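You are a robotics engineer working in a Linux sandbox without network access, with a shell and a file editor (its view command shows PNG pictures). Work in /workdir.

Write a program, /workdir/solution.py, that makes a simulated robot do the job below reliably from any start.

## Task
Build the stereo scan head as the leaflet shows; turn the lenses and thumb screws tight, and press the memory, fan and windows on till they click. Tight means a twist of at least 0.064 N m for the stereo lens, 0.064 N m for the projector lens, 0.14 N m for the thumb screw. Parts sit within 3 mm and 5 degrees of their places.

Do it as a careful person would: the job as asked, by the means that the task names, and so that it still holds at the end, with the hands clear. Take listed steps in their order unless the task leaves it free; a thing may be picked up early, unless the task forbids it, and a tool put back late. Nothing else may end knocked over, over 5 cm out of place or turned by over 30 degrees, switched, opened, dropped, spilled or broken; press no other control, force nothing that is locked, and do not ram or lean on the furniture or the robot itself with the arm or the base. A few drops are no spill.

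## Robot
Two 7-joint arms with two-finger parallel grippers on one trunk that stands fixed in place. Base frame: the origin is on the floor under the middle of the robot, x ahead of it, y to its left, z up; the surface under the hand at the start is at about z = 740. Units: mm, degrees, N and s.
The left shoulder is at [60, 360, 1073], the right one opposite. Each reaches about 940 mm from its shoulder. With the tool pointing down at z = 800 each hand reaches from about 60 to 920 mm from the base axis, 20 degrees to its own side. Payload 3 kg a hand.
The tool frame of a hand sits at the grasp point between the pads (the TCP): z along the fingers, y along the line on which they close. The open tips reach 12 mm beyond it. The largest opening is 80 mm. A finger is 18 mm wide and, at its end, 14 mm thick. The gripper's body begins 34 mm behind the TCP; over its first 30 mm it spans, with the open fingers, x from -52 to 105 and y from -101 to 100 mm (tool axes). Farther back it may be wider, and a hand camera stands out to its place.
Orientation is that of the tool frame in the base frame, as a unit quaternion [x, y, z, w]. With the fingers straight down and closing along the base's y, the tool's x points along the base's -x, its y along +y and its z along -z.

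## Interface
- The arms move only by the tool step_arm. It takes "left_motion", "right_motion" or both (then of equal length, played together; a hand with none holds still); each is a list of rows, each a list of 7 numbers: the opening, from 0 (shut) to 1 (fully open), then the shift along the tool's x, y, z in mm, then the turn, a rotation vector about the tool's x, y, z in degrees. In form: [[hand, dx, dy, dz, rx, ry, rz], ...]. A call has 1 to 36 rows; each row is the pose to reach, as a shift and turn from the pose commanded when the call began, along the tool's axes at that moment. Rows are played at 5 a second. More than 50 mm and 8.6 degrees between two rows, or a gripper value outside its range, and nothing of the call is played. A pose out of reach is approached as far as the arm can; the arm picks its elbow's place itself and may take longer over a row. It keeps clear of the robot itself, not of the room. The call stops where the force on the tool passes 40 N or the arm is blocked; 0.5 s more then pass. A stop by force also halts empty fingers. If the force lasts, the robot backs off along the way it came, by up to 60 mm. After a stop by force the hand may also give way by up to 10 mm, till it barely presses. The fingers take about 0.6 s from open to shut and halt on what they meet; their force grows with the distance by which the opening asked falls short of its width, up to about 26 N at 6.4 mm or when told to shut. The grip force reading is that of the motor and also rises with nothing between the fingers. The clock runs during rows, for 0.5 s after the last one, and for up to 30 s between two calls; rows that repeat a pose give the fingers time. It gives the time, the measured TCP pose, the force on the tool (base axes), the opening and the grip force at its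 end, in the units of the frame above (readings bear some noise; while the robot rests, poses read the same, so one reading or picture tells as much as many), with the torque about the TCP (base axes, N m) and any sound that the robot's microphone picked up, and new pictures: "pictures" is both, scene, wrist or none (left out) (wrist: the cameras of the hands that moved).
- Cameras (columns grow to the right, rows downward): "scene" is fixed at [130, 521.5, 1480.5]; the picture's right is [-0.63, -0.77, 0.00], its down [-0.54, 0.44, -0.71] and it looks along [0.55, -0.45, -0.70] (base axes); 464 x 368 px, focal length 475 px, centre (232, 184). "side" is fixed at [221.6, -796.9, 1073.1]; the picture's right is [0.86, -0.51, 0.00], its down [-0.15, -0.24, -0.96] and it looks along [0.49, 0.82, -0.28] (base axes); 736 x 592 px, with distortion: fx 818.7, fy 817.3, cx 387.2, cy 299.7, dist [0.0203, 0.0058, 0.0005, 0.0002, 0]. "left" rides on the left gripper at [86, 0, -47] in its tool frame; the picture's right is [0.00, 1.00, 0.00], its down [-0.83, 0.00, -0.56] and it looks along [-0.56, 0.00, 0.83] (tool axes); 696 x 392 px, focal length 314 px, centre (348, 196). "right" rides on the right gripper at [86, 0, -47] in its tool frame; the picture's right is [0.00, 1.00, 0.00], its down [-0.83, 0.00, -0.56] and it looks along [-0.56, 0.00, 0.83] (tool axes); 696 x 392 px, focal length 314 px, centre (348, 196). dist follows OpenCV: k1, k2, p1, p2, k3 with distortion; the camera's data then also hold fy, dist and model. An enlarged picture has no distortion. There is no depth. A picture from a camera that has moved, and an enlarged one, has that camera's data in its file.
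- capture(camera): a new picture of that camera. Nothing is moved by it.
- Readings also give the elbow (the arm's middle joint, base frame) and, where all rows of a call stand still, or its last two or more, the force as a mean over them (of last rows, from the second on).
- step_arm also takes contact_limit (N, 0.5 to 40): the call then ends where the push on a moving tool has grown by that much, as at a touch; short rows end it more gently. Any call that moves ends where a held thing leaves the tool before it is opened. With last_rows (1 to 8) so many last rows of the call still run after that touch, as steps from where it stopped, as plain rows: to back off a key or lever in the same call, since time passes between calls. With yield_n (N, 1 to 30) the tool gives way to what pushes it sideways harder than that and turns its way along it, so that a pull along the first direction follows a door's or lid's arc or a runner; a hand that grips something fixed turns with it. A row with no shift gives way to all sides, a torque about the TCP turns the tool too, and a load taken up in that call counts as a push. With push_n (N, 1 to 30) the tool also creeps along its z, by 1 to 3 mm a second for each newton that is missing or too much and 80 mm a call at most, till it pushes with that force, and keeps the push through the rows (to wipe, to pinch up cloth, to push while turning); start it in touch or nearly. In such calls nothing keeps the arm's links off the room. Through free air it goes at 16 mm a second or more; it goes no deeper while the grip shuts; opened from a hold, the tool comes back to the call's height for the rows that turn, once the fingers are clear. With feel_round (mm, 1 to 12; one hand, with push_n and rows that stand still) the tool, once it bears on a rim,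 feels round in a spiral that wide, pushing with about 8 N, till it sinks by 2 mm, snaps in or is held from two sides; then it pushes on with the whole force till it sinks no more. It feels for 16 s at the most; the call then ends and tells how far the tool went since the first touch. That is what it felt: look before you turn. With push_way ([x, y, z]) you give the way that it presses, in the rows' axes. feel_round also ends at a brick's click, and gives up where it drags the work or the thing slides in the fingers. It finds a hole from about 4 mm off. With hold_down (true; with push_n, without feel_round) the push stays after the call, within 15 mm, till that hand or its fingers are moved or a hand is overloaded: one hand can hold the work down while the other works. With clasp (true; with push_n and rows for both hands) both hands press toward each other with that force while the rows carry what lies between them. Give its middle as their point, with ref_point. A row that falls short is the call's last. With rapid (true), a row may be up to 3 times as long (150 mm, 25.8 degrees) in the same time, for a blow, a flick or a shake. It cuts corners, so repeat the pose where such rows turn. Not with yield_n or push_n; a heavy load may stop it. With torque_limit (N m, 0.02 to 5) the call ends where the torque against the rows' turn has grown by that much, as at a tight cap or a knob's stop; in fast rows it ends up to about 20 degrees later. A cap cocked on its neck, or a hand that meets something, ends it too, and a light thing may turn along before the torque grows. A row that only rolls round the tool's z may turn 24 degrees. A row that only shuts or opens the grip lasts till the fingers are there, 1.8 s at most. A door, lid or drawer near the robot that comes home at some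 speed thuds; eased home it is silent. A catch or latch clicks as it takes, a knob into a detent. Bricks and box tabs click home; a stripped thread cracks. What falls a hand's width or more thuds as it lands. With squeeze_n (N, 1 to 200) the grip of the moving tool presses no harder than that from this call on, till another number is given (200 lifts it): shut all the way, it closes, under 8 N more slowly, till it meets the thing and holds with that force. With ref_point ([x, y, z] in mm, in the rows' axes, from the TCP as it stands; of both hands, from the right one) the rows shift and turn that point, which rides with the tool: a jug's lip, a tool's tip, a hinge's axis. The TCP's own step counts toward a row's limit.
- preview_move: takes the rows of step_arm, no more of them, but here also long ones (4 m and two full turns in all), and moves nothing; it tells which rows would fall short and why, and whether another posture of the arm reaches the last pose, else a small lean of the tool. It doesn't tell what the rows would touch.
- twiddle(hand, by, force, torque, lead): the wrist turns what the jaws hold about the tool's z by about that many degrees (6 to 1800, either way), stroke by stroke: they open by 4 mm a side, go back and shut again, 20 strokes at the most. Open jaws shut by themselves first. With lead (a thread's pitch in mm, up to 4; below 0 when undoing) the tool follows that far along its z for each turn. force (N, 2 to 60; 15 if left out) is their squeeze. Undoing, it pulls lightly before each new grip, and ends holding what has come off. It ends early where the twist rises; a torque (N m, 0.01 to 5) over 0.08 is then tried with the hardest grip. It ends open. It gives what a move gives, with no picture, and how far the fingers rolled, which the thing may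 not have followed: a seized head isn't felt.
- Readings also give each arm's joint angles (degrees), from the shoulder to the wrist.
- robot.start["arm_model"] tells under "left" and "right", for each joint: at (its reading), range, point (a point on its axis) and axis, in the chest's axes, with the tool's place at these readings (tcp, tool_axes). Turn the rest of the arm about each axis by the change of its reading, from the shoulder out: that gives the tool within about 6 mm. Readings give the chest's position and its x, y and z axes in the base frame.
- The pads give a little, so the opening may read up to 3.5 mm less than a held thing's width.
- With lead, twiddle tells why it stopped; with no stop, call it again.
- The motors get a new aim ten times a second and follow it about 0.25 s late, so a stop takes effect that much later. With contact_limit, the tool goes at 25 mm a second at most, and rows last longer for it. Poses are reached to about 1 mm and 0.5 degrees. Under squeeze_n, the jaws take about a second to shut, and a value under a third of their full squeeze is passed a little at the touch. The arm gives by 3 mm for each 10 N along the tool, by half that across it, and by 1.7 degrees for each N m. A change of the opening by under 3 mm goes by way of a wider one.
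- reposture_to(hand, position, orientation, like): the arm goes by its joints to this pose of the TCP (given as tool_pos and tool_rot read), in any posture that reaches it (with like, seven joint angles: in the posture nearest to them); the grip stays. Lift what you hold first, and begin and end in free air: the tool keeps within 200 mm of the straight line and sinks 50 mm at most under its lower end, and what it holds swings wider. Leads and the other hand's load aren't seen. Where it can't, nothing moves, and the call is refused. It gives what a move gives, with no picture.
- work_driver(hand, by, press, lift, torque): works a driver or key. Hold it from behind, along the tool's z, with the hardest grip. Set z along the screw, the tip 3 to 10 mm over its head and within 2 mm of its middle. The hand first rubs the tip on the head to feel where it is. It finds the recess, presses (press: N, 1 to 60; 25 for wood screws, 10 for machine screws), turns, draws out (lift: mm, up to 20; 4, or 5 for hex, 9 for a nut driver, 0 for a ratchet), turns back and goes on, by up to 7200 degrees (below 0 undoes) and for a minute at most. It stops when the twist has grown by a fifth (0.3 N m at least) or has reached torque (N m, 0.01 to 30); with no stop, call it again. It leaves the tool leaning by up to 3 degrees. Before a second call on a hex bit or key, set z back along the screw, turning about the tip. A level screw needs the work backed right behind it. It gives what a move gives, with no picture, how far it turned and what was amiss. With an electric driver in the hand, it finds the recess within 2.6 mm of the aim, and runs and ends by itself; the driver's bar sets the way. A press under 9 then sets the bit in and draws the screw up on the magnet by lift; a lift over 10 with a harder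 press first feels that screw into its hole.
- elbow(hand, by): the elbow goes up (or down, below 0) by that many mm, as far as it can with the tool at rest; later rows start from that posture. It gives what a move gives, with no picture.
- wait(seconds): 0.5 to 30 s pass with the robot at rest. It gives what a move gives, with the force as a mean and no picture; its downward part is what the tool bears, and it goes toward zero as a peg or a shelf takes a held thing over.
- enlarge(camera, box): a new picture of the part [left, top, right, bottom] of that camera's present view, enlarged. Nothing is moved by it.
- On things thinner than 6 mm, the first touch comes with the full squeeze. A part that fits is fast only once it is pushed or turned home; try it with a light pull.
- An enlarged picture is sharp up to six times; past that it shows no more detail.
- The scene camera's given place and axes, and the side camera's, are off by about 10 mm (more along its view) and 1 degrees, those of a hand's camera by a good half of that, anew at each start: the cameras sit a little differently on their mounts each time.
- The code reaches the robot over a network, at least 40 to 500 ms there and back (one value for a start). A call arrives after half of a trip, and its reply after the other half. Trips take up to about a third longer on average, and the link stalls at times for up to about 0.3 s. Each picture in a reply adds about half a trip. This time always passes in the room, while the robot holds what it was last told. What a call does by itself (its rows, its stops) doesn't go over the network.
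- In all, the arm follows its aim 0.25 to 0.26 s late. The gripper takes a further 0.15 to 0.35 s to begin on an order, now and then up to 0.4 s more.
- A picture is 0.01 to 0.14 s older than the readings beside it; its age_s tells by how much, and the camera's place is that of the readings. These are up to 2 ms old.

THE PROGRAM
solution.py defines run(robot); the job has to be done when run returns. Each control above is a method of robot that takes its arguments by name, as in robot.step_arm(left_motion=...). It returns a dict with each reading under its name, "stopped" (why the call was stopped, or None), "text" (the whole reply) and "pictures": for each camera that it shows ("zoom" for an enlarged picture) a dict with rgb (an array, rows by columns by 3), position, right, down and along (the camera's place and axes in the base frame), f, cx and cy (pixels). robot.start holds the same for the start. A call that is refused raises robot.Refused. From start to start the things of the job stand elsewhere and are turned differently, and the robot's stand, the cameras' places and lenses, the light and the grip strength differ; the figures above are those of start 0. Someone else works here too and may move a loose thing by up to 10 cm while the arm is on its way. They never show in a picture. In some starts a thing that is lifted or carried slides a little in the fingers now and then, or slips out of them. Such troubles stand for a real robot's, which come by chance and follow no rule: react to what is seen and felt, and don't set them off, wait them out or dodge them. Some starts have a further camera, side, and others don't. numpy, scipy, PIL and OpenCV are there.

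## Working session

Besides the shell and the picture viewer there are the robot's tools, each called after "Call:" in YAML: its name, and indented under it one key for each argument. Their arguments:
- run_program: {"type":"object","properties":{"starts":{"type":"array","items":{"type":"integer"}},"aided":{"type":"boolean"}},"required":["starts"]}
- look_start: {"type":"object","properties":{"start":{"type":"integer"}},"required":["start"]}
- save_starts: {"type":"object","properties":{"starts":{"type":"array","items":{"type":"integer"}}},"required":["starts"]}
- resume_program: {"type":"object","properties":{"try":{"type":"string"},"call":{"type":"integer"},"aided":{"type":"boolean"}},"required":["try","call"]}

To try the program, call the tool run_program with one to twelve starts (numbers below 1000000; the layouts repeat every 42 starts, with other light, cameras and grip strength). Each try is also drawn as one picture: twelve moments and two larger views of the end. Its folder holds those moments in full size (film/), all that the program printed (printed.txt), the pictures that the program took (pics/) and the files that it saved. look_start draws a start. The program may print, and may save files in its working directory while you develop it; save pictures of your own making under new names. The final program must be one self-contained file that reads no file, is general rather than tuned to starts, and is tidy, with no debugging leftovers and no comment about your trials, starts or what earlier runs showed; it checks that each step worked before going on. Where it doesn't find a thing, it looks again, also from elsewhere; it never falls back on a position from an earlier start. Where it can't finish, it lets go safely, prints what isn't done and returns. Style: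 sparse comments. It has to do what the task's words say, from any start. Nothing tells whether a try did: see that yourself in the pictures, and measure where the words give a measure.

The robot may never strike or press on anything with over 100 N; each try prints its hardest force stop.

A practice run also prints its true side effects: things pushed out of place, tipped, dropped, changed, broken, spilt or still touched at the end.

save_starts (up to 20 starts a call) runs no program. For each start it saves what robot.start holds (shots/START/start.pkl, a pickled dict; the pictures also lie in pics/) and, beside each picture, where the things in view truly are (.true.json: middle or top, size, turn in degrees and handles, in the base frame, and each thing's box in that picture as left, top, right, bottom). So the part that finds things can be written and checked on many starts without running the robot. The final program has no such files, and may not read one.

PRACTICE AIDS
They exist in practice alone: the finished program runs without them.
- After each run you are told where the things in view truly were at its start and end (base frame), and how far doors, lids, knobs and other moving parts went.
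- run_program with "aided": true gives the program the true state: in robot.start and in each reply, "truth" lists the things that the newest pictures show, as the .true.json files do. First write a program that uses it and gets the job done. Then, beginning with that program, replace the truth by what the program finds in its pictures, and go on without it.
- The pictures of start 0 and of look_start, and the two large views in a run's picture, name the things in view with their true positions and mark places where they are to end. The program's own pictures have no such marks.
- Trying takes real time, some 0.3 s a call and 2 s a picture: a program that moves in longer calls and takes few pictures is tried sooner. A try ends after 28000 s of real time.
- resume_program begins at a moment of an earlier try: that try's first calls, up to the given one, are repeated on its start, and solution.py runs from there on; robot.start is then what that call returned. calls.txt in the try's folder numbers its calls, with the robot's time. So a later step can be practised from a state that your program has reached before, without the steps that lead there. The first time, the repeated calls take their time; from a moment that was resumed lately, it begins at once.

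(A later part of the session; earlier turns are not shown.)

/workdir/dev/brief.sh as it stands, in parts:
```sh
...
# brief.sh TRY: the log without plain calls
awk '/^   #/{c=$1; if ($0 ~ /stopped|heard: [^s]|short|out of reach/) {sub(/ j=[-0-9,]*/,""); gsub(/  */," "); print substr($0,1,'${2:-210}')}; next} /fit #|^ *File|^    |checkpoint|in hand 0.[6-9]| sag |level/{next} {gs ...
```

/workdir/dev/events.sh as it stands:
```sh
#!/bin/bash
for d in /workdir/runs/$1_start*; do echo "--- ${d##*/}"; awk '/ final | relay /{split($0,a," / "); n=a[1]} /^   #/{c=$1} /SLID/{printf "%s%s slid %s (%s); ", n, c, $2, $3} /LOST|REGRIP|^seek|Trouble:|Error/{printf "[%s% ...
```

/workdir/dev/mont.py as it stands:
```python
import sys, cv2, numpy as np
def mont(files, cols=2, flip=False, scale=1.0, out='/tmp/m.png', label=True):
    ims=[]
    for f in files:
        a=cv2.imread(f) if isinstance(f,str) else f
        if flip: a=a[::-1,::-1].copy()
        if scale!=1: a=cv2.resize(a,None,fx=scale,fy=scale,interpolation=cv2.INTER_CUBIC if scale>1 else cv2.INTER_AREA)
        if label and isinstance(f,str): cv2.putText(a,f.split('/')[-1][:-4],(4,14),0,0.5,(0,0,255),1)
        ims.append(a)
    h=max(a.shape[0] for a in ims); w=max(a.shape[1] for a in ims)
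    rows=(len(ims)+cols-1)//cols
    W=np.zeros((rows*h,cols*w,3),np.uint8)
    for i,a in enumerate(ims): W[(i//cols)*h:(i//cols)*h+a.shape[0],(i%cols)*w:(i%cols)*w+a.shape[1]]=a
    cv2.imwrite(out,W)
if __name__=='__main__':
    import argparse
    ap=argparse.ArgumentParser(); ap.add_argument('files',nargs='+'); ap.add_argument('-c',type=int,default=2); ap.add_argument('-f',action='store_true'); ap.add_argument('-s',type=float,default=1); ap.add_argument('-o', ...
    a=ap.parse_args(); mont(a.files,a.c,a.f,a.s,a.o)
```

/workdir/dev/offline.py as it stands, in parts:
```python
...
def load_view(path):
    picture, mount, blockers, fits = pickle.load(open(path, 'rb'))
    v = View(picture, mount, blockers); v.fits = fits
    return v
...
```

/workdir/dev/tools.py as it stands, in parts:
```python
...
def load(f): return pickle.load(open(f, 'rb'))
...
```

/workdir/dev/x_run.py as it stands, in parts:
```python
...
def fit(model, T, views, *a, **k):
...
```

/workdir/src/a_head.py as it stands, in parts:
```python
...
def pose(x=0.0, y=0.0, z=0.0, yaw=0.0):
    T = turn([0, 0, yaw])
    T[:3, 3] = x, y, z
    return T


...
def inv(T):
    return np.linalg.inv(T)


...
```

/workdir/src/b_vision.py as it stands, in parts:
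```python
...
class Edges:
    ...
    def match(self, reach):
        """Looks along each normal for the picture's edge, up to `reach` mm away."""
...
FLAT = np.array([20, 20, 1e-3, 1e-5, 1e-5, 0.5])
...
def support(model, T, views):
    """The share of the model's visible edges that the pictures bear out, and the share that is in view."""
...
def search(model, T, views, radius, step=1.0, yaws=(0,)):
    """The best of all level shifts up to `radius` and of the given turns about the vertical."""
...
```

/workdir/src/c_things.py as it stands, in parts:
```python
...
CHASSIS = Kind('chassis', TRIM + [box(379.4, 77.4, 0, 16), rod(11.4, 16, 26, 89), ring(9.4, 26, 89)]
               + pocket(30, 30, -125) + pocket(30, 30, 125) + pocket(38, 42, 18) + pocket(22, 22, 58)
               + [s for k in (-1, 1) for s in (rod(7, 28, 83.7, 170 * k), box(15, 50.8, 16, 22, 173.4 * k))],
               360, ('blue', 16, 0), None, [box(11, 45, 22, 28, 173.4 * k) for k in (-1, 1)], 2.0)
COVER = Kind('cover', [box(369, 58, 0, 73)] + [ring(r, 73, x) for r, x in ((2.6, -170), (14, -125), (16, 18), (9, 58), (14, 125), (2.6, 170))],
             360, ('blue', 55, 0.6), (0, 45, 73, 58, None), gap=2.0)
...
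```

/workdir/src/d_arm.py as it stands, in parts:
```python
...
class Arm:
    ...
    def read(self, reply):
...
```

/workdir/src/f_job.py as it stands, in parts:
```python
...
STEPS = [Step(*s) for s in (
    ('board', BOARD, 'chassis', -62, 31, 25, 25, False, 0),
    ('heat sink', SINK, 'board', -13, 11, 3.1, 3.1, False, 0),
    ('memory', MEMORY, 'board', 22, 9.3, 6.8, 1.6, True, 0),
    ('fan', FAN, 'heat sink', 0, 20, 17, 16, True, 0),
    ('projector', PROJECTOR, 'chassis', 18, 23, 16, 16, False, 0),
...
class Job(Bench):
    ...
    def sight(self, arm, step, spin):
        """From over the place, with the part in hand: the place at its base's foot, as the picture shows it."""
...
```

View /tmp/m.png

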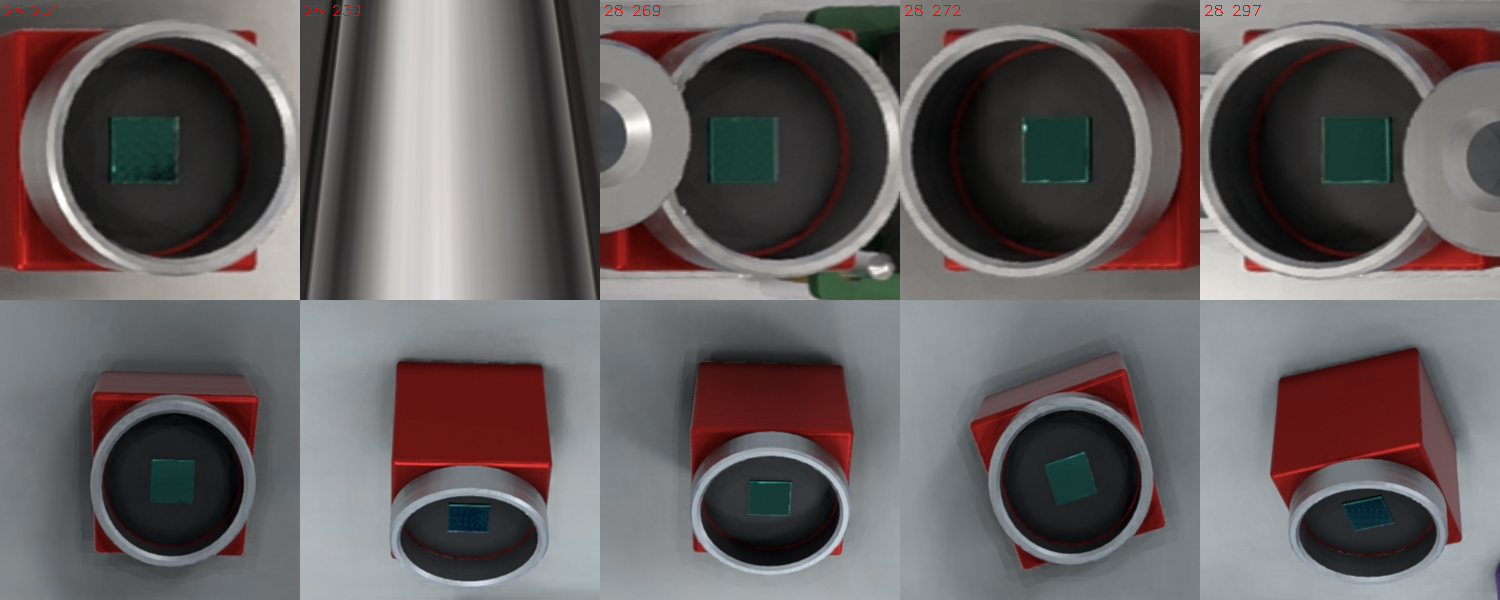

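```bash
cd /workdir && sed -n '212,262p' runs/037_start22/log.txt | sed 's/ j=[-0-9,]*//; s/  */ /g' | cut -c1-170 | grep -v "step_arm . 4 t"; for s in 20 29; do grep -B6 "^relocate" runs/037_start$s/log.txt | sed 's/ j=[-0-9,]*//; s/  */ /g' | cut -c1-170; done; python3 dev/stats.py 037
```

```text
 #172 step_arm r 16 {'push_n': 4, 'yield_n': 1.5} t=346 p=[643.6 128.6 792.3] F=[ 0.1 -0.3 2.9] M=-0.020 g=36 w=29.3 
 level [-0.42 0.14 7. ] [0.08 0.24 0.27]
 fit #173 ['CAMERA'] moved [ 0. -0.02 -0.14] [ 0. 0. -0.] support 0.83 0.51
 sag 0.14 0.83
 #174 step_arm r 18 {'push_n': 5, 'yield_n': 1.5} t=351 p=[643.9 128.6 792.3] F=[ 1.1 -0.7 4.7] M=-0.020 g=38 w=29.3 
 level [-0.38 0.48 7. ] [ 0.16 0.16 -0.21]
 level [-0.38 0.48 7. ] [ 0.16 0.16 -0.21]
 #175 step_arm r 5 {'contact_limit': 10} t=352 p=[643.2 128.7 803.8] F=[-0.4 0.2 -0.8] M=0.000 g=36 w=29.3 
 fit #177 ['CAMERA'] moved [-0.01 0. -0.01] [0. 0. 0.] support 0.89 0.68
 sag 0.01 0.89
 fit #178 ['CHASSIS'] moved [ 0.27 0.35 -0. ] [ 0. -0. -0.] support 0.57 0.12
 fit #178 ['CHASSIS'] moved [-0.01 0.14 -0. ] [ 0. -0. -0.1] support 0.66 0.11
 wide sight 0.66 [5.99 0.14] -0.10
 #179 step_arm r 7 {'contact_limit': 6} t=358 p=[644.2 122.7 796.7] F=[-0.2 -0.4 -0.1] M=-0.010 g=37 w=29.3 
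 #185 step_arm r 16 {'push_n': 4, 'yield_n': 1.5} t=369 p=[644.1 123.5 785.5] F=[-1.2 -0.8 3. ] M=0.010 g=37 w=29.3 
 level [-1.23 0.33 0.2 ] [0.08 0.08 0.05]
 #186 step_arm r 5 {'push_n': 1} t=370 p=[643.8 123.4 785.6] F=[-0.9 -0.9 0.5] M=0.000 g=37 w=29.3 
 #187 step_arm r 3 t=372 p=[643.9 123.4 785.5] F=[ 0.3 -0.1 -0.4] M=-0.010 g=0 w=37.4 
 #188 step_arm r 7 t=374 p=[643.6 124.3 830.1] F=[ 0. 0.4 -0.4] M=0.020 g=0 w=37.4 
 fit #189 ['CAMERA'] moved [ 0.32 -0.23 -0. ] [ 0. -0. -0.64] support 0.86 0.87
 left [-0.84 -0.24] 0.60 0.86
== checkpoint left camera call 189
 #190 step_arm r 18 t=378 p=[613.8 86.3 925. ] F=[-0.4 -0.4 0.1] M=-0.030 g=0 w=79.7 
 #192 step_arm r 7 t=381 p=[613.2 -92. 923.9] F=[ 0.6 -0.2 -0.9] M=-0.020 g=0 w=79.7 
 fit #193 ['CHASSIS'] moved [-0.11 0.66 0. ] [0. 0. 0.06] support 0.53 0.73
relocate 0.53 [-2.11 0.66] 0.06
right camera / camera module final right 2.14 [ 0. -0. 25.] (array([0., 0., 0.]), 82.73543219091982) 7 30 None
 #194 step_arm r 19 t=386 p=[ 606.8 -230.1 810.3] F=[ 0.8 -0.1 0.3] M=-0.020 g=0 w=43.7 
 fit #195 ['CAMERA'] moved [-0.03 0.13 -0. ] [ 0. 0. -0.26] support 0.84 1.00
 #196 step_arm r 10 {'contact_limit': 8} t=389 p=[ 604.1 -230.3 764.7] F=[-0.4 0. -0.6] M=0.010 g=0 w=43.7 
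 #202 step_arm r 3 t=398 p=[ 605.2 -230.4 765.6] F=[ 0.2 0.3 -0.6] M=-0.010 g=37 w=29.6 
 fit #203 ['CAMERA'] moved [-1.2 -0.14 -0.56] [ 0.53 0.5 -0.68] support 0.86 0.64
 in hand 0.86
 #204 step_arm r 7 {'contact_limit': 10} t=400 p=[ 606.3 -230. 789.7] F=[ 0.8 0.1 -1. ] M=0.020 g=37 w=29.6 
 #205 step_arm r 14 t=404 p=[ 642.4 -123.7 824.7] F=[ 0.2 -0.3 -0.7] M=0.000 g=37 w=29.6 
 fit #206 ['CAMERA'] moved [ 0. -0.07 -0.11] [ 0. 0. -0.] support 0.86 0.63
 sag 0.11 0.86
 fit #407 ['TEXTURE'] moved [ 0.46 0.33 -0. ] [ 0. 0. -0.02] support 0.81 0.88
 left [0.02 0.33] 0.33 0.81
== checkpoint texture camera call 407
 #408 step_arm r 18 t=1067 p=[656.5 79.2 925.7] F=[-0.1 -0.3 -0.4] M=0.000 g=0 w=80.2 
 #410 step_arm r 8 t=1070 p=[ 653.2 -101. 924.9] F=[-0.1 -0.1 -0.4] M=0.000 g=0 w=80.2 
 fit #411 ['CHASSIS'] moved [0.26 0.67 0. ] [ 0. 0. -0.04] support 0.46 0.61
relocate 0.46 [0.26 0.67] -0.04
 #423 step_arm r 11 t=1122 p=[ 479.6 -429.4 1030.5] F=[-1. -0.1 0.6] M=-0.020 g=0 w=80.2 
 #424 step_arm l 15 t=1126 p=[ 577.9 -22.9 1015.3] F=[ 0.6 0.2 -0.5] M=0.020 g=0 w=80.0 
 #426 step_arm l 21 t=1131 p=[ 650. 35. 1028.5] F=[ 0.1 0.2 -1.1] M=-0.020 g=0 w=80.0 
 #428 step_arm l 21 t=1136 p=[ 720.5 -22.2 1014.1] F=[ 0.3 -0.8 -0.8] M=-0.010 g=0 w=80.0 
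 fit #429 ['CHASSIS'] moved [-0.07 -0.74 0. ] [ 0. -0. 0.18] support 0.44 0.99
 fit #429 ['CHASSIS'] moved [ 0.27 -0.25 0. ] [0. 0. 0.55] support 0.25 0.91
relocate 0.44 [0.3 1.62] 0.05
processor board    n=14 cost max 12.2 feel 0 approach 0.81 0.84 0.85 | hand 0.82 0.82 0.82 | sag 0.44 0.69 0.70 | left 0.81 0.82 0.82 |
heat sink          n=15 cost max 4.6 feel 0 approach 0.81 0.86 0.86 | hand 0.81 0.85 0.89 | sag 0.58 0.83 0.89 | left 0.77 0.77 0.88 |
memory module      n=12 cost max 10.6 feel 0 approach 0.72 0.75 0.80 | hand 0.89 0.89 0.90 | sag 0.74 0.80 0.82 | left 0.47 0.59 0.90 |
fan                n=12 cost max 6.7 feel 0 approach 0.72 0.78 0.80 | hand 0.62 0.73 0.76 | sag 0.62 0.63 0.65 | left 0.74 0.82 0.83 |
pattern projector  n=13 cost max 2.4 feel 0 approach 0.01 0.62 0.83 | hand 0.76 0.76 0.77 | sag 0.76 0.77 0.78 | left 0.64 0.85 0.85 |
camera module      n=29 cost max 5.9 feel 0 approach 0.08 0.78 0.79 | hand 0.85 0.86 0.87 | sag 0.83 0.86 0.86 | left 0.83 0.83 0.84 |
stripe slide       n=25 cost max 8.6 feel 0 approach 0.83 0.84 0.84 | hand 0.82 0.83 0.84 | sag 0.80 0.81 0.82 | left 0.90 0.90 0.90 |
projector lens     n=15 cost max 7.3 feel 0 approach 0.08 0.69 0.71 | hand 0.55 0.67 0.70 | sag 0.70 0.71 0.72 | left 0.77 0.77 0.77 |
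stereo lens        n=27 cost max 4.1 feel 0 approach 0.70 0.73 0.74 | hand 0.65 0.77 0.78 | sag 0.74 0.74 0.77 | left 0.77 0.78 0.78 |
drying cartridge   n=12 cost max 3.0 feel 0 approach 0.78 0.80 0.82 | hand 0.82 0.82 0.83 | sag 0.80 0.81 0.81 | left 0.90 0.91 0.92 |
texture camera     n=15 cost max 3.3 feel 0 approach 0.75 0.84 0.84 | hand 0.89 0.89 0.90 | sag 0.80 0.88 0.89 | left 0.75 0.79 0.81 |
cover              n=22 cost max 4.9 feel 0 approach 0.46 0.67 0.77 | hand 0.78 0.82 0.82 | sag 0.78 0.80 0.82 | left 0.49 0.83 0.84 |
thumb screw        n=24 cost max 9.5 feel 0 approach 0.49 0.58 0.58 | hand 0.49 0.67 0.70 | sag 0.58 0.61 0.64 | left 0.65 0.68 0.70 |
red window         n=23 cost max 6.6 feel 0 approach 0.03 0.89 0.89 | hand 0.88 0.90 0.90 | sag 0.76 0.77 0.80 | left 0.83 0.83 0.85 |
white window       n=11 cost max 6.2 feel 0 approach 0.93 0.93 0.93 | hand 0.83 0.87 0.87 | sag 0.66 0.67 0.67 | left 0.85 0.85 0.86 |
green window       n=11 cost max 8.1 feel 0 approach 0.84 0.84 0.88 | hand 0.76 0.83 0.84 | sag 0.77 0.79 0.79 | left 0.88 0.89 0.89 |
```

```bash
cd /workdir && sed -n '196,212p' runs/037_start22/log.txt | sed 's/ j=[-0-9,]*//; s/  */ /g' | cut -c1-170 | grep -v "step_arm . 4 t"; grep -h "fit #.*CHASSIS" runs/037_start22/log.txt; grep -B14 "^relocate" runs/037_start29/log.txt | grep "fit #"; ls runs/037_start29/v42*.jpg; python3 dev/mont.py runs/037_start22/v16[5-9].jpg runs/037_start22/v178.jpg runs/037_start22/v193.jpg runs/037_start20/v411.jpg runs/037_start29/v42[0-9].jpg -c 2 -s 1
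```

```text
 #155 step_arm r 15 t=318 p=[518.9 -0.3 813.3] F=[ 0.1 -0.5 0.5] M=-0.020 g=0 w=43.9 
 fit #156 ['CAMERA'] moved [-0.06 0.13 -0. ] [0. 0. 0.25] support 0.86 1.00
 #157 step_arm r 10 {'contact_limit': 8} t=322 p=[518.8 -1. 770.3] F=[-0.2 -0.4 -0.3] M=0.010 g=0 w=43.9 
 #160 step_arm r 3 t=326 p=[520.4 -1.4 769.3] F=[ 0.4 -0.2 0.4] M=0.020 g=37 w=29.3 
 fit #161 ['CAMERA'] moved [-0.52 -0.47 -0.83] [ 0.04 -0.16 -0.38] support 0.87 0.68
 in hand 0.87
 #162 step_arm r 7 {'contact_limit': 10} t=328 p=[519.9 -0.7 793.8] F=[0.9 0.7 0. ] M=0.000 g=36 w=29.3 
 #163 step_arm r 14 t=332 p=[643.9 124. 827.2] F=[ 0.3 0.3 -0.8] M=0.010 g=37 w=29.3 
 fit #164 ['CAMERA'] moved [ 0. -0.07 -0.08] [ 0. 0. -0.] support 0.87 0.70
 sag 0.08 0.87
 fit #165 ['CHASSIS'] moved [-0.62 0.34 -0. ] [ 0. -0. 0.] support 0.64 0.11
 #166 step_arm r 7 {'contact_limit': 6} t=335 p=[644.4 128.8 794.4] F=[-0.7 -0.5 -1.6] M=0.050 g=37 w=29.3 
      fit #47 ['CHASSIS'] moved [-0.    0.17 -0.  ] [ 0. -0. -0.] support 0.71 0.25
      fit #129 ['CHASSIS'] moved [-0.43 -0.26 -0.  ] [ 0.  0. -0.] support 0.77 0.22
      fit #165 ['CHASSIS'] moved [-0.62  0.34 -0.  ] [ 0. -0.  0.] support 0.64 0.11
      fit #178 ['CHASSIS'] moved [ 0.27  0.35 -0.  ] [ 0. -0. -0.] support 0.57 0.12
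      fit #178 ['CHASSIS'] moved [-0.01  0.14 -0.  ] [ 0.  -0.  -0.1] support 0.66 0.11
      fit #193 ['CHASSIS'] moved [-0.11  0.66  0.  ] [0.   0.   0.06] support 0.53 0.73
      fit #207 ['CHASSIS'] moved [ 0.35  0.49 -0.  ] [ 0.  0. -0.] support 0.71 0.17
      fit #405 ['CHASSIS'] moved [-0.33  0.21  0.  ] [ 0.  0. -0.] support 0.82 0.14
      fit #435 ['CHASSIS'] moved [ 0.09  0.53 -0.  ] [ 0.  0. -0.] support 0.76 0.20
      fit #454 ['CHASSIS'] moved [-0.09 -0.06  0.  ] [ 0.   -0.    0.03] support 0.53 0.66
      fit #418 ['TEXTURE'] moved [0.05 0.65 0.  ] [ 0.   -0.   -0.31] support 0.75 0.88
      fit #422 ['CHASSIS'] moved [ 0.3  -0.38  0.  ] [-0.    0.    0.05] support 0.44 0.65
      fit #429 ['CHASSIS'] moved [-0.07 -0.74  0.  ] [ 0.   -0.    0.18] support 0.44 0.99
      fit #429 ['CHASSIS'] moved [ 0.27 -0.25  0.  ] [0.   0.   0.55] support 0.25 0.91
runs/037_start29/v422.jpg
runs/037_start29/v429.jpg
```

View /tmp/m.png

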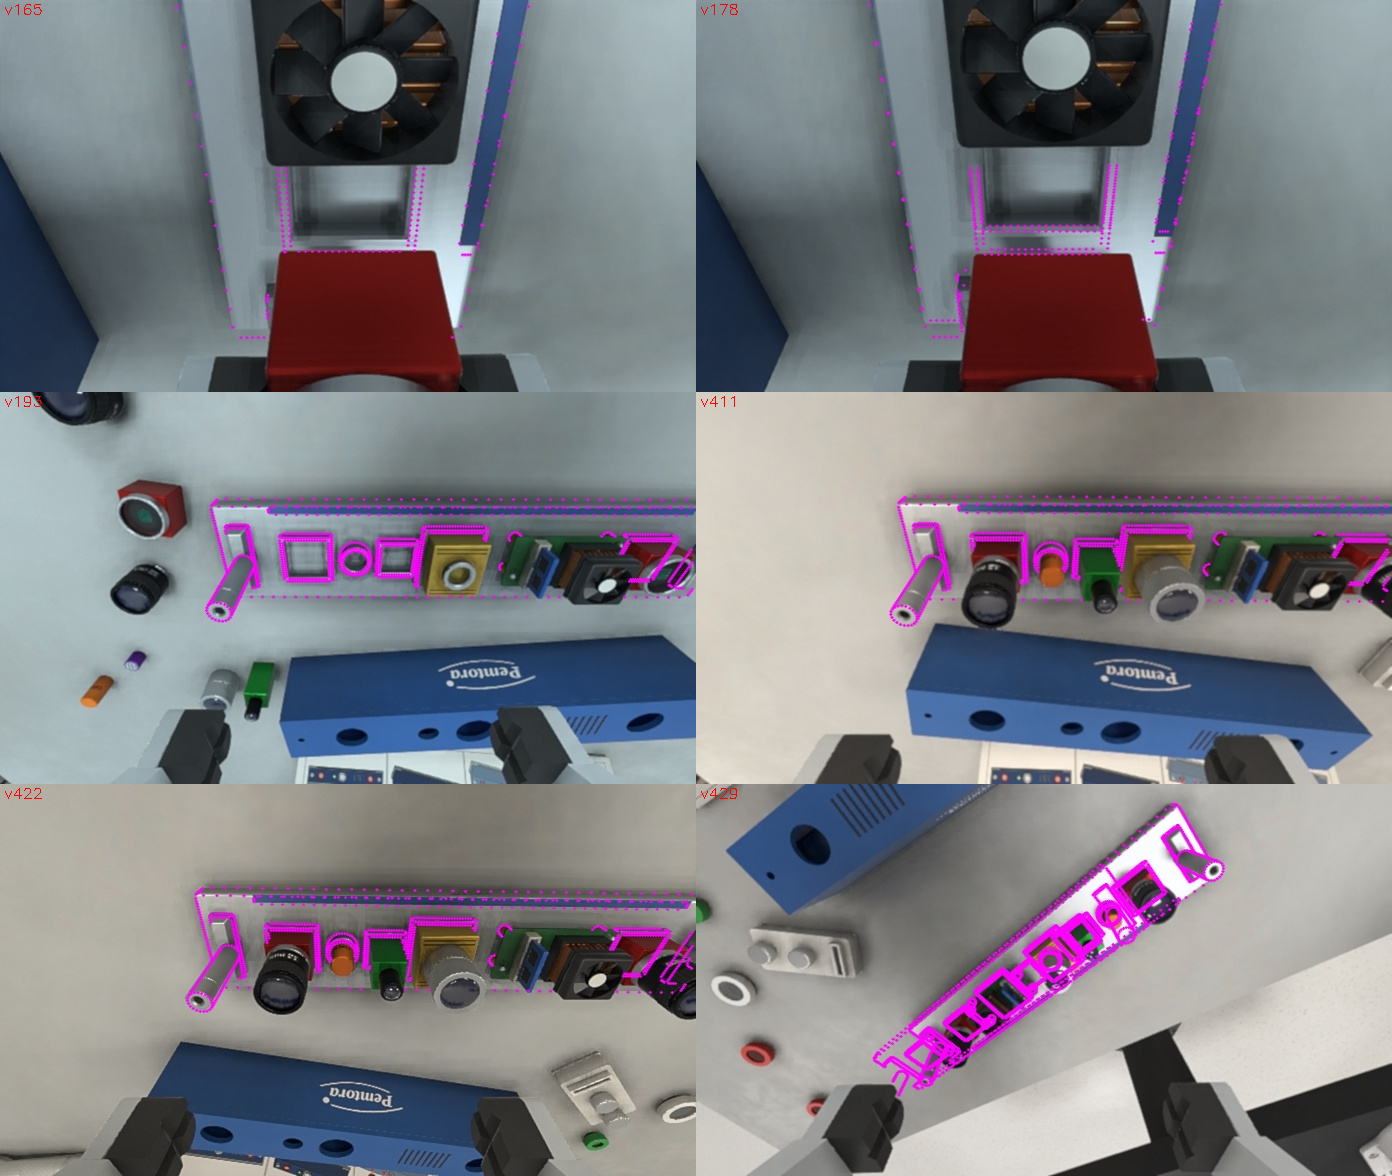

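```bash
cd /workdir && cat dev/sights.py; cat dev/ins.py
```

```text
import re,sys,glob,collections,numpy as np
S=collections.defaultdict(list); SL=[]
for pat in sys.argv[1:]:
  for f in sorted(glob.glob(f'/workdir/runs/{pat}_start*/log.txt')):
    L=open(f).read().split('\n'); cur=None; st=None
    for i,l in enumerate(L):
        m=re.match(r'(.+) / .+ (final|handover|relay) ',l)
        if m: cur=m[1]; st=None
        if "'contact_limit': 6" in l and 'fit #' in L[i-1]:
            m=re.search(r"\['(\w+)'\] moved.*support (\S+) (\S+)",L[i-1]); S[cur].append(float(m[2]))
        if l.startswith('   stripes'): st=float(l.split()[1])
        if cur=='slide' and l.startswith('   left ['): SL.append((st, float(l.split()[-2])))
for k,v in S.items(): print(k, len(v), np.sort(v)[:5], np.median(v))
print(sorted(SL, key=lambda x: x[0] or 0))
import re,sys,glob,collections
S=collections.defaultdict(list)
for pat in sys.argv[1:]:
  for f in sorted(glob.glob(f'/workdir/runs/{pat}_start*/log.txt')):
    cur=None; seq=''
    for l in open(f):
        m=re.match(r'(.+) / .+ (final|handover|relay) ',l)
        if m: cur=m[1]
        if "'yield_n'" in l and "'push_n': 4" in l: seq+='a'
        elif "'yield_n'" in l and "'push_n': 7" in l: seq+='b'
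        elif 'feel_round' in l: seq+='F'
        if l.startswith('== checkpoint') and cur and l.split(' call')[0].endswith(cur):
            S[cur].append((f.split('/')[-2],seq)); seq=''
for k,v in S.items(): print(k, len(v), [(a[2:].replace('_start','/'),b) for a,b in v if b!='a'])
```

```bash
cd /workdir && cat > dev/t_sight.py <<'E'
exec(open('/workdir/dev/offline.py').read())
import re, os
note = lambda *a: None
R = collections.defaultdict(list)
for f in sorted(sum((glob.glob('/workdir/runs/%s_start*/log.txt' % p) for p in sys.argv[1:]), [])):
    d = os.path.dirname(f); L = open(f).read().split('\n'); ck = None; cur = None; pend = None
    def state(n):
        S = pickle.load(open('%s/ck_%03d.pkl' % (d, n), 'rb')); return {k: S['things'][i][1]['T'] for k, i in S['named'].items()}
    for i, l in enumerate(L):
        m = re.match(r'== checkpoint (.*) call (\d+)', l)
        if m:
            ck = int(m[2])
            if pend and m[1] == pend[0].name:
                step, n, before = pend; after = state(ck)[step.name]; B = before[step.base]
                kind = CHASSIS if step.base == 'chassis' else next(s.kind for s in STEPS if s.name == step.base)
                v = load_view('%s/v%03d.pkl' % (d, n)); model = kind.model
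                free = FLAT * [1, 1, 1, 1, 1, 1e-4 if kind.radius > 100 else 1]
                a = fit(model, search(model, B, [v], 3), [v], free); b = fit(model, B, [v], free); c = fit(model, B, [v], free * [0.025, 0.025, 1, 1, 1, 1])
                e = lambda T: (inv(T @ pose(step.u)) @ after)[:2, 3]
                R[step.name].append((d[-11:], n, e(B), e(a), e(b), e(c), support(model, a, [v])[0], support(model, b, [v])[0], support(model, c, [v])[0]))
                pend = None
        m = re.match(r'(.+) / .+ (final|handover|relay) ', l)
        if m: cur = next(s for s in STEPS if s.name == m[1])
        if "'contact_limit': 6" in l and 'fit #' in L[i - 1] and cur.kind is not COVER and not (pend and pend[0] is cur):
            pend = cur, int(re.search(r'#(\d+)', L[i - 1])[1]), state(ck)
pickle.dump(dict(R), open('/tmp/sight.pkl', 'wb'))
for k, rows in R.items():
    print('%-17s' % k, len(rows), *['rms %.2f max %.1f |' % (np.sqrt(np.mean([r[j] @ r[j] for r in rows])), max(np.linalg.norm(r[j]) for r in rows)) for j in (2, 3, 4, 5)])
    for r in rows:
        if np.linalg.norm(r[3] - r[4]) > 0.7: print('     ', *r[:6], '%.2f %.2f %.2f' % r[6:])
E
time python3 dev/t_sight.py 036 037 031 029
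```

```text
board             42 rms 2.27 max 10.1 | rms 2.21 max 10.0 | rms 2.21 max 10.0 | rms 2.21 max 10.0 |
heat sink         42 rms 0.91 max 2.1 | rms 0.74 max 1.3 | rms 0.74 max 1.3 | rms 0.74 max 1.3 |
memory            42 rms 1.63 max 7.6 | rms 1.46 max 7.3 | rms 1.46 max 7.3 | rms 1.46 max 7.3 |
fan               42 rms 1.03 max 2.2 | rms 0.94 max 1.8 | rms 1.12 max 2.8 | rms 1.11 max 2.8 |
      029_start14 140 [-0.5 -0.2] [0.94 0.32] [-0.96  0.25] [-0.94  0.23] 0.81 0.60 0.60
      029_start18 108 [2.04 0.09] [0.67 0.07] [2.21 0.08] [2.2  0.08] 0.93 0.83 0.83
      031_start43 252 [-0.35 -1.3 ] [ 1.04 -0.07] [ 0.06 -1.06] [-0.05 -1.09] 0.91 0.59 0.59
      036_start52 124 [-1.35 -0.15] [ 0.76 -0.51] [-1.04 -0.54] [-1.05 -0.53] 0.94 0.70 0.70
      036_start54 114 [-1.25 -1.05] [ 0.79 -0.04] [-0.67 -0.02] [-0.72 -0.06] 0.64 0.62 0.63
      036_start57 108 [-1.6 -0.4] [ 0.25 -0.07] [-1.71 -0.08] [-1.7  -0.09] 0.95 0.80 0.80
      036_start58 131 [ 1.63 -1.22] [ 0.28 -0.21] [ 1.81 -0.1 ] [ 1.8  -0.21] 0.74 0.70 0.69
      036_start59 116 [ 2.18 -0.11] [1.17 0.03] [2.79 0.08] [2.77 0.07] 0.90 0.76 0.76
      036_start61 119 [-1.18  0.09] [ 0.76 -0.08] [-1.19 -0.02] [-1.18 -0.01] 0.85 0.73 0.72
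      037_start28 154 [0.62 0.1 ] [-1.77  0.18] [-0.02  0.17] [0.02 0.16] 0.75 0.87 0.87
      037_start31 150 [ 1.23 -0.53] [-0.46 -0.05] [1.53 0.  ] [ 1.51 -0.02] 0.71 0.83 0.83
projector         42 rms 0.70 max 1.6 | rms 0.54 max 1.1 | rms 0.54 max 1.1 | rms 0.54 max 1.1 |
left camera       42 rms 0.89 max 2.0 | rms 1.49 max 5.1 | rms 0.72 max 2.1 | rms 0.73 max 2.1 |
      029_start16 155 [-0.58  0.83] [1.89 0.82] [-0.24  0.75] [-0.28  0.76] 0.59 0.64 0.65
      031_start43 288 [ 0.42 -0.57] [ 4.73 -0.37] [ 0.41 -0.39] [ 0.41 -0.39] 0.68 0.67 0.67
      031_start46 166 [1.15 0.4 ] [-1.51  0.33] [0.64 0.35] [0.75 0.35] 0.68 0.62 0.62
      031_start49 218 [ 0.45 -0.1 ] [-1.3 -0. ] [ 0.67 -0.  ] [ 0.66 -0.  ] 0.77 0.75 0.75
      036_start52 165 [0.73 1.15] [-1.19  0.41] [0.83 0.4 ] [0.82 0.41] 0.75 0.75 0.74
      036_start55 160 [-0.06  0.29] [ 1.72 -0.25] [-0.27 -0.25] [-0.25 -0.25] 0.74 0.78 0.78
      036_start58 173 [ 0.6  -0.11] [ 2.36 -0.1 ] [ 0.64 -0.1 ] [ 0.64 -0.1 ] 0.71 0.69 0.69
      036_start60 164 [-0.14 -0.49] [ 1.88 -0.66] [ 0.39 -0.66] [ 0.31 -0.66] 0.73 0.73 0.73
      037_start20 154 [0.38 1.18] [-2.18  0.17] [-0.22  0.18] [0.04 0.21] 0.65 0.60 0.60
      037_start21 147 [-0.25 -2.02] [-0.25 -0.18] [-0.23 -2.12] [-0.23 -2.11] 0.70 0.45 0.45
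      037_start22 165 [ 1.52 -0.56] [5.14 0.11] [1.08 0.1 ] [1.13 0.09] 0.64 0.66 0.65
      037_start23 160 [ 1.12 -0.54] [-1.45 -0.24] [ 0.64 -0.22] [ 0.7  -0.23] 0.70 0.70 0.69
      037_start24 153 [-0.09  0.34] [-2.14 -0.18] [-0.15 -0.18] [-0.14 -0.17] 0.70 0.69 0.69
      037_start29 155 [-0.72  1.66] [-0.21 -0.41] [0.01 1.18] [-0.05  1.36] 0.64 0.30 0.29
right camera      41 rms 0.75 max 1.6 | rms 0.51 max 0.9 | rms 0.51 max 0.9 | rms 0.51 max 0.9 |
slide             41 rms 0.86 max 1.9 | rms 0.82 max 1.6 | rms 0.82 max 1.5 | rms 0.82 max 1.5 |
projector lens    41 rms 0.75 max 1.7 | rms 0.89 max 1.8 | rms 0.89 max 1.8 | rms 0.88 max 1.8 |
left lens         40 rms 0.89 max 2.0 | rms 0.88 max 2.4 | rms 0.84 max 2.1 | rms 0.82 max 2.1 |
      031_start46 282 [-0.64  1.9 ] [0.96 2.21] [-1.08  1.82] [-1.05  1.81] 0.86 0.60 0.60
right lens        40 rms 0.95 max 2.3 | rms 0.91 max 2.1 | rms 0.88 max 2.1 | rms 0.88 max 2.1 |
      029_start11 265 [-0.48  0.06] [0.58 1.56] [-0.59  0.32] [-0.57  0.31] 0.89 0.56 0.56
cartridge         40 rms 1.02 max 3.4 | rms 0.81 max 2.6 | rms 0.81 max 2.6 | rms 0.81 max 2.6 |
texture camera    40 rms 0.80 max 1.9 | rms 0.55 max 1.0 | rms 0.55 max 1.0 | rms 0.54 max 1.0 |
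left screw        36 rms 1.03 max 1.9 | rms 1.17 max 2.3 | rms 1.10 max 2.1 | rms 1.09 max 2.0 |
      029_start10 431 [-0.61 -0.43] [-2.16 -0.7 ] [-0.78 -0.53] [-0.57 -0.5 ] 0.52 0.50 0.51
right screw       32 rms 1.25 max 2.4 | rms 1.50 max 3.1 | rms 1.50 max 3.1 | rms 1.43 max 2.4 |
left red window   32 rms 1.19 max 2.2 | rms 0.55 max 1.0 | rms 0.54 max 1.0 | rms 0.53 max 1.1 |
white window      32 rms 1.18 max 2.0 | rms 0.65 max 1.7 | rms 0.65 max 1.3 | rms 0.62 max 1.3 |
green window      32 rms 1.27 max 2.3 | rms 0.77 max 1.4 | rms 0.73 max 1.4 | rms 0.82 max 1.5 |
      029_start12 441 [-0.19 -0.04] [0.69 0.18] [-0.08  0.18] [-0.09  0.18] 0.82 0.85 0.84
      036_start53 618 [-0.05  0.98] [0.76 0.29] [-0.08  0.29] [-0.07  0.36] 0.79 0.79 0.79
      037_start30 588 [-0.13 -0.73] [1.03 0.09] [0.2  0.08] [0.16 0.06] 0.82 0.85 0.85
right red window  32 rms 1.22 max 2.4 | rms 0.72 max 1.6 | rms 0.72 max 1.6 | rms 0.70 max 1.5 |
real	2m52.635s
user	2m47.199s
sys	0m0.713s
```

```bash
cd /workdir; ls; wc -l src/*.py; cat dev/build.py
```

```text
dev
old
pics
runs
shots
solution.py
src
start0
    84 src/a_head.py
   310 src/b_vision.py
   189 src/c_things.py
   243 src/c_x_fallen.py
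   234 src/d_arm.py
   168 src/e_plan.py
   236 src/e_x_rescue.py
   672 src/f_job.py
    11 src/g_run.py
  2147 total
import glob, sys, base64, zlib
src = ''.join(open(f).read() for f in sorted(glob.glob('/workdir/src/*.py')))
state, last, extras = None, 99, []
for a in sys.argv[1:]:
    if a.endswith('.pkl'): state = base64.b64encode(zlib.compress(open(a, 'rb').read())).decode()
    elif a == 'seek': pass
    elif a.isdigit(): last = int(a)
    else: extras.append(a)
if extras: src += '\nSTATE = %r\nLAST = %d\nSEEK = %r\n' % (state, last, 'seek' in sys.argv)
for extra in extras:
    src += '\n\n' + open(extra).read()
open('/workdir/solution.py', 'w').write(src.rstrip() + '\n')
compile(src, 's', 'exec')
```

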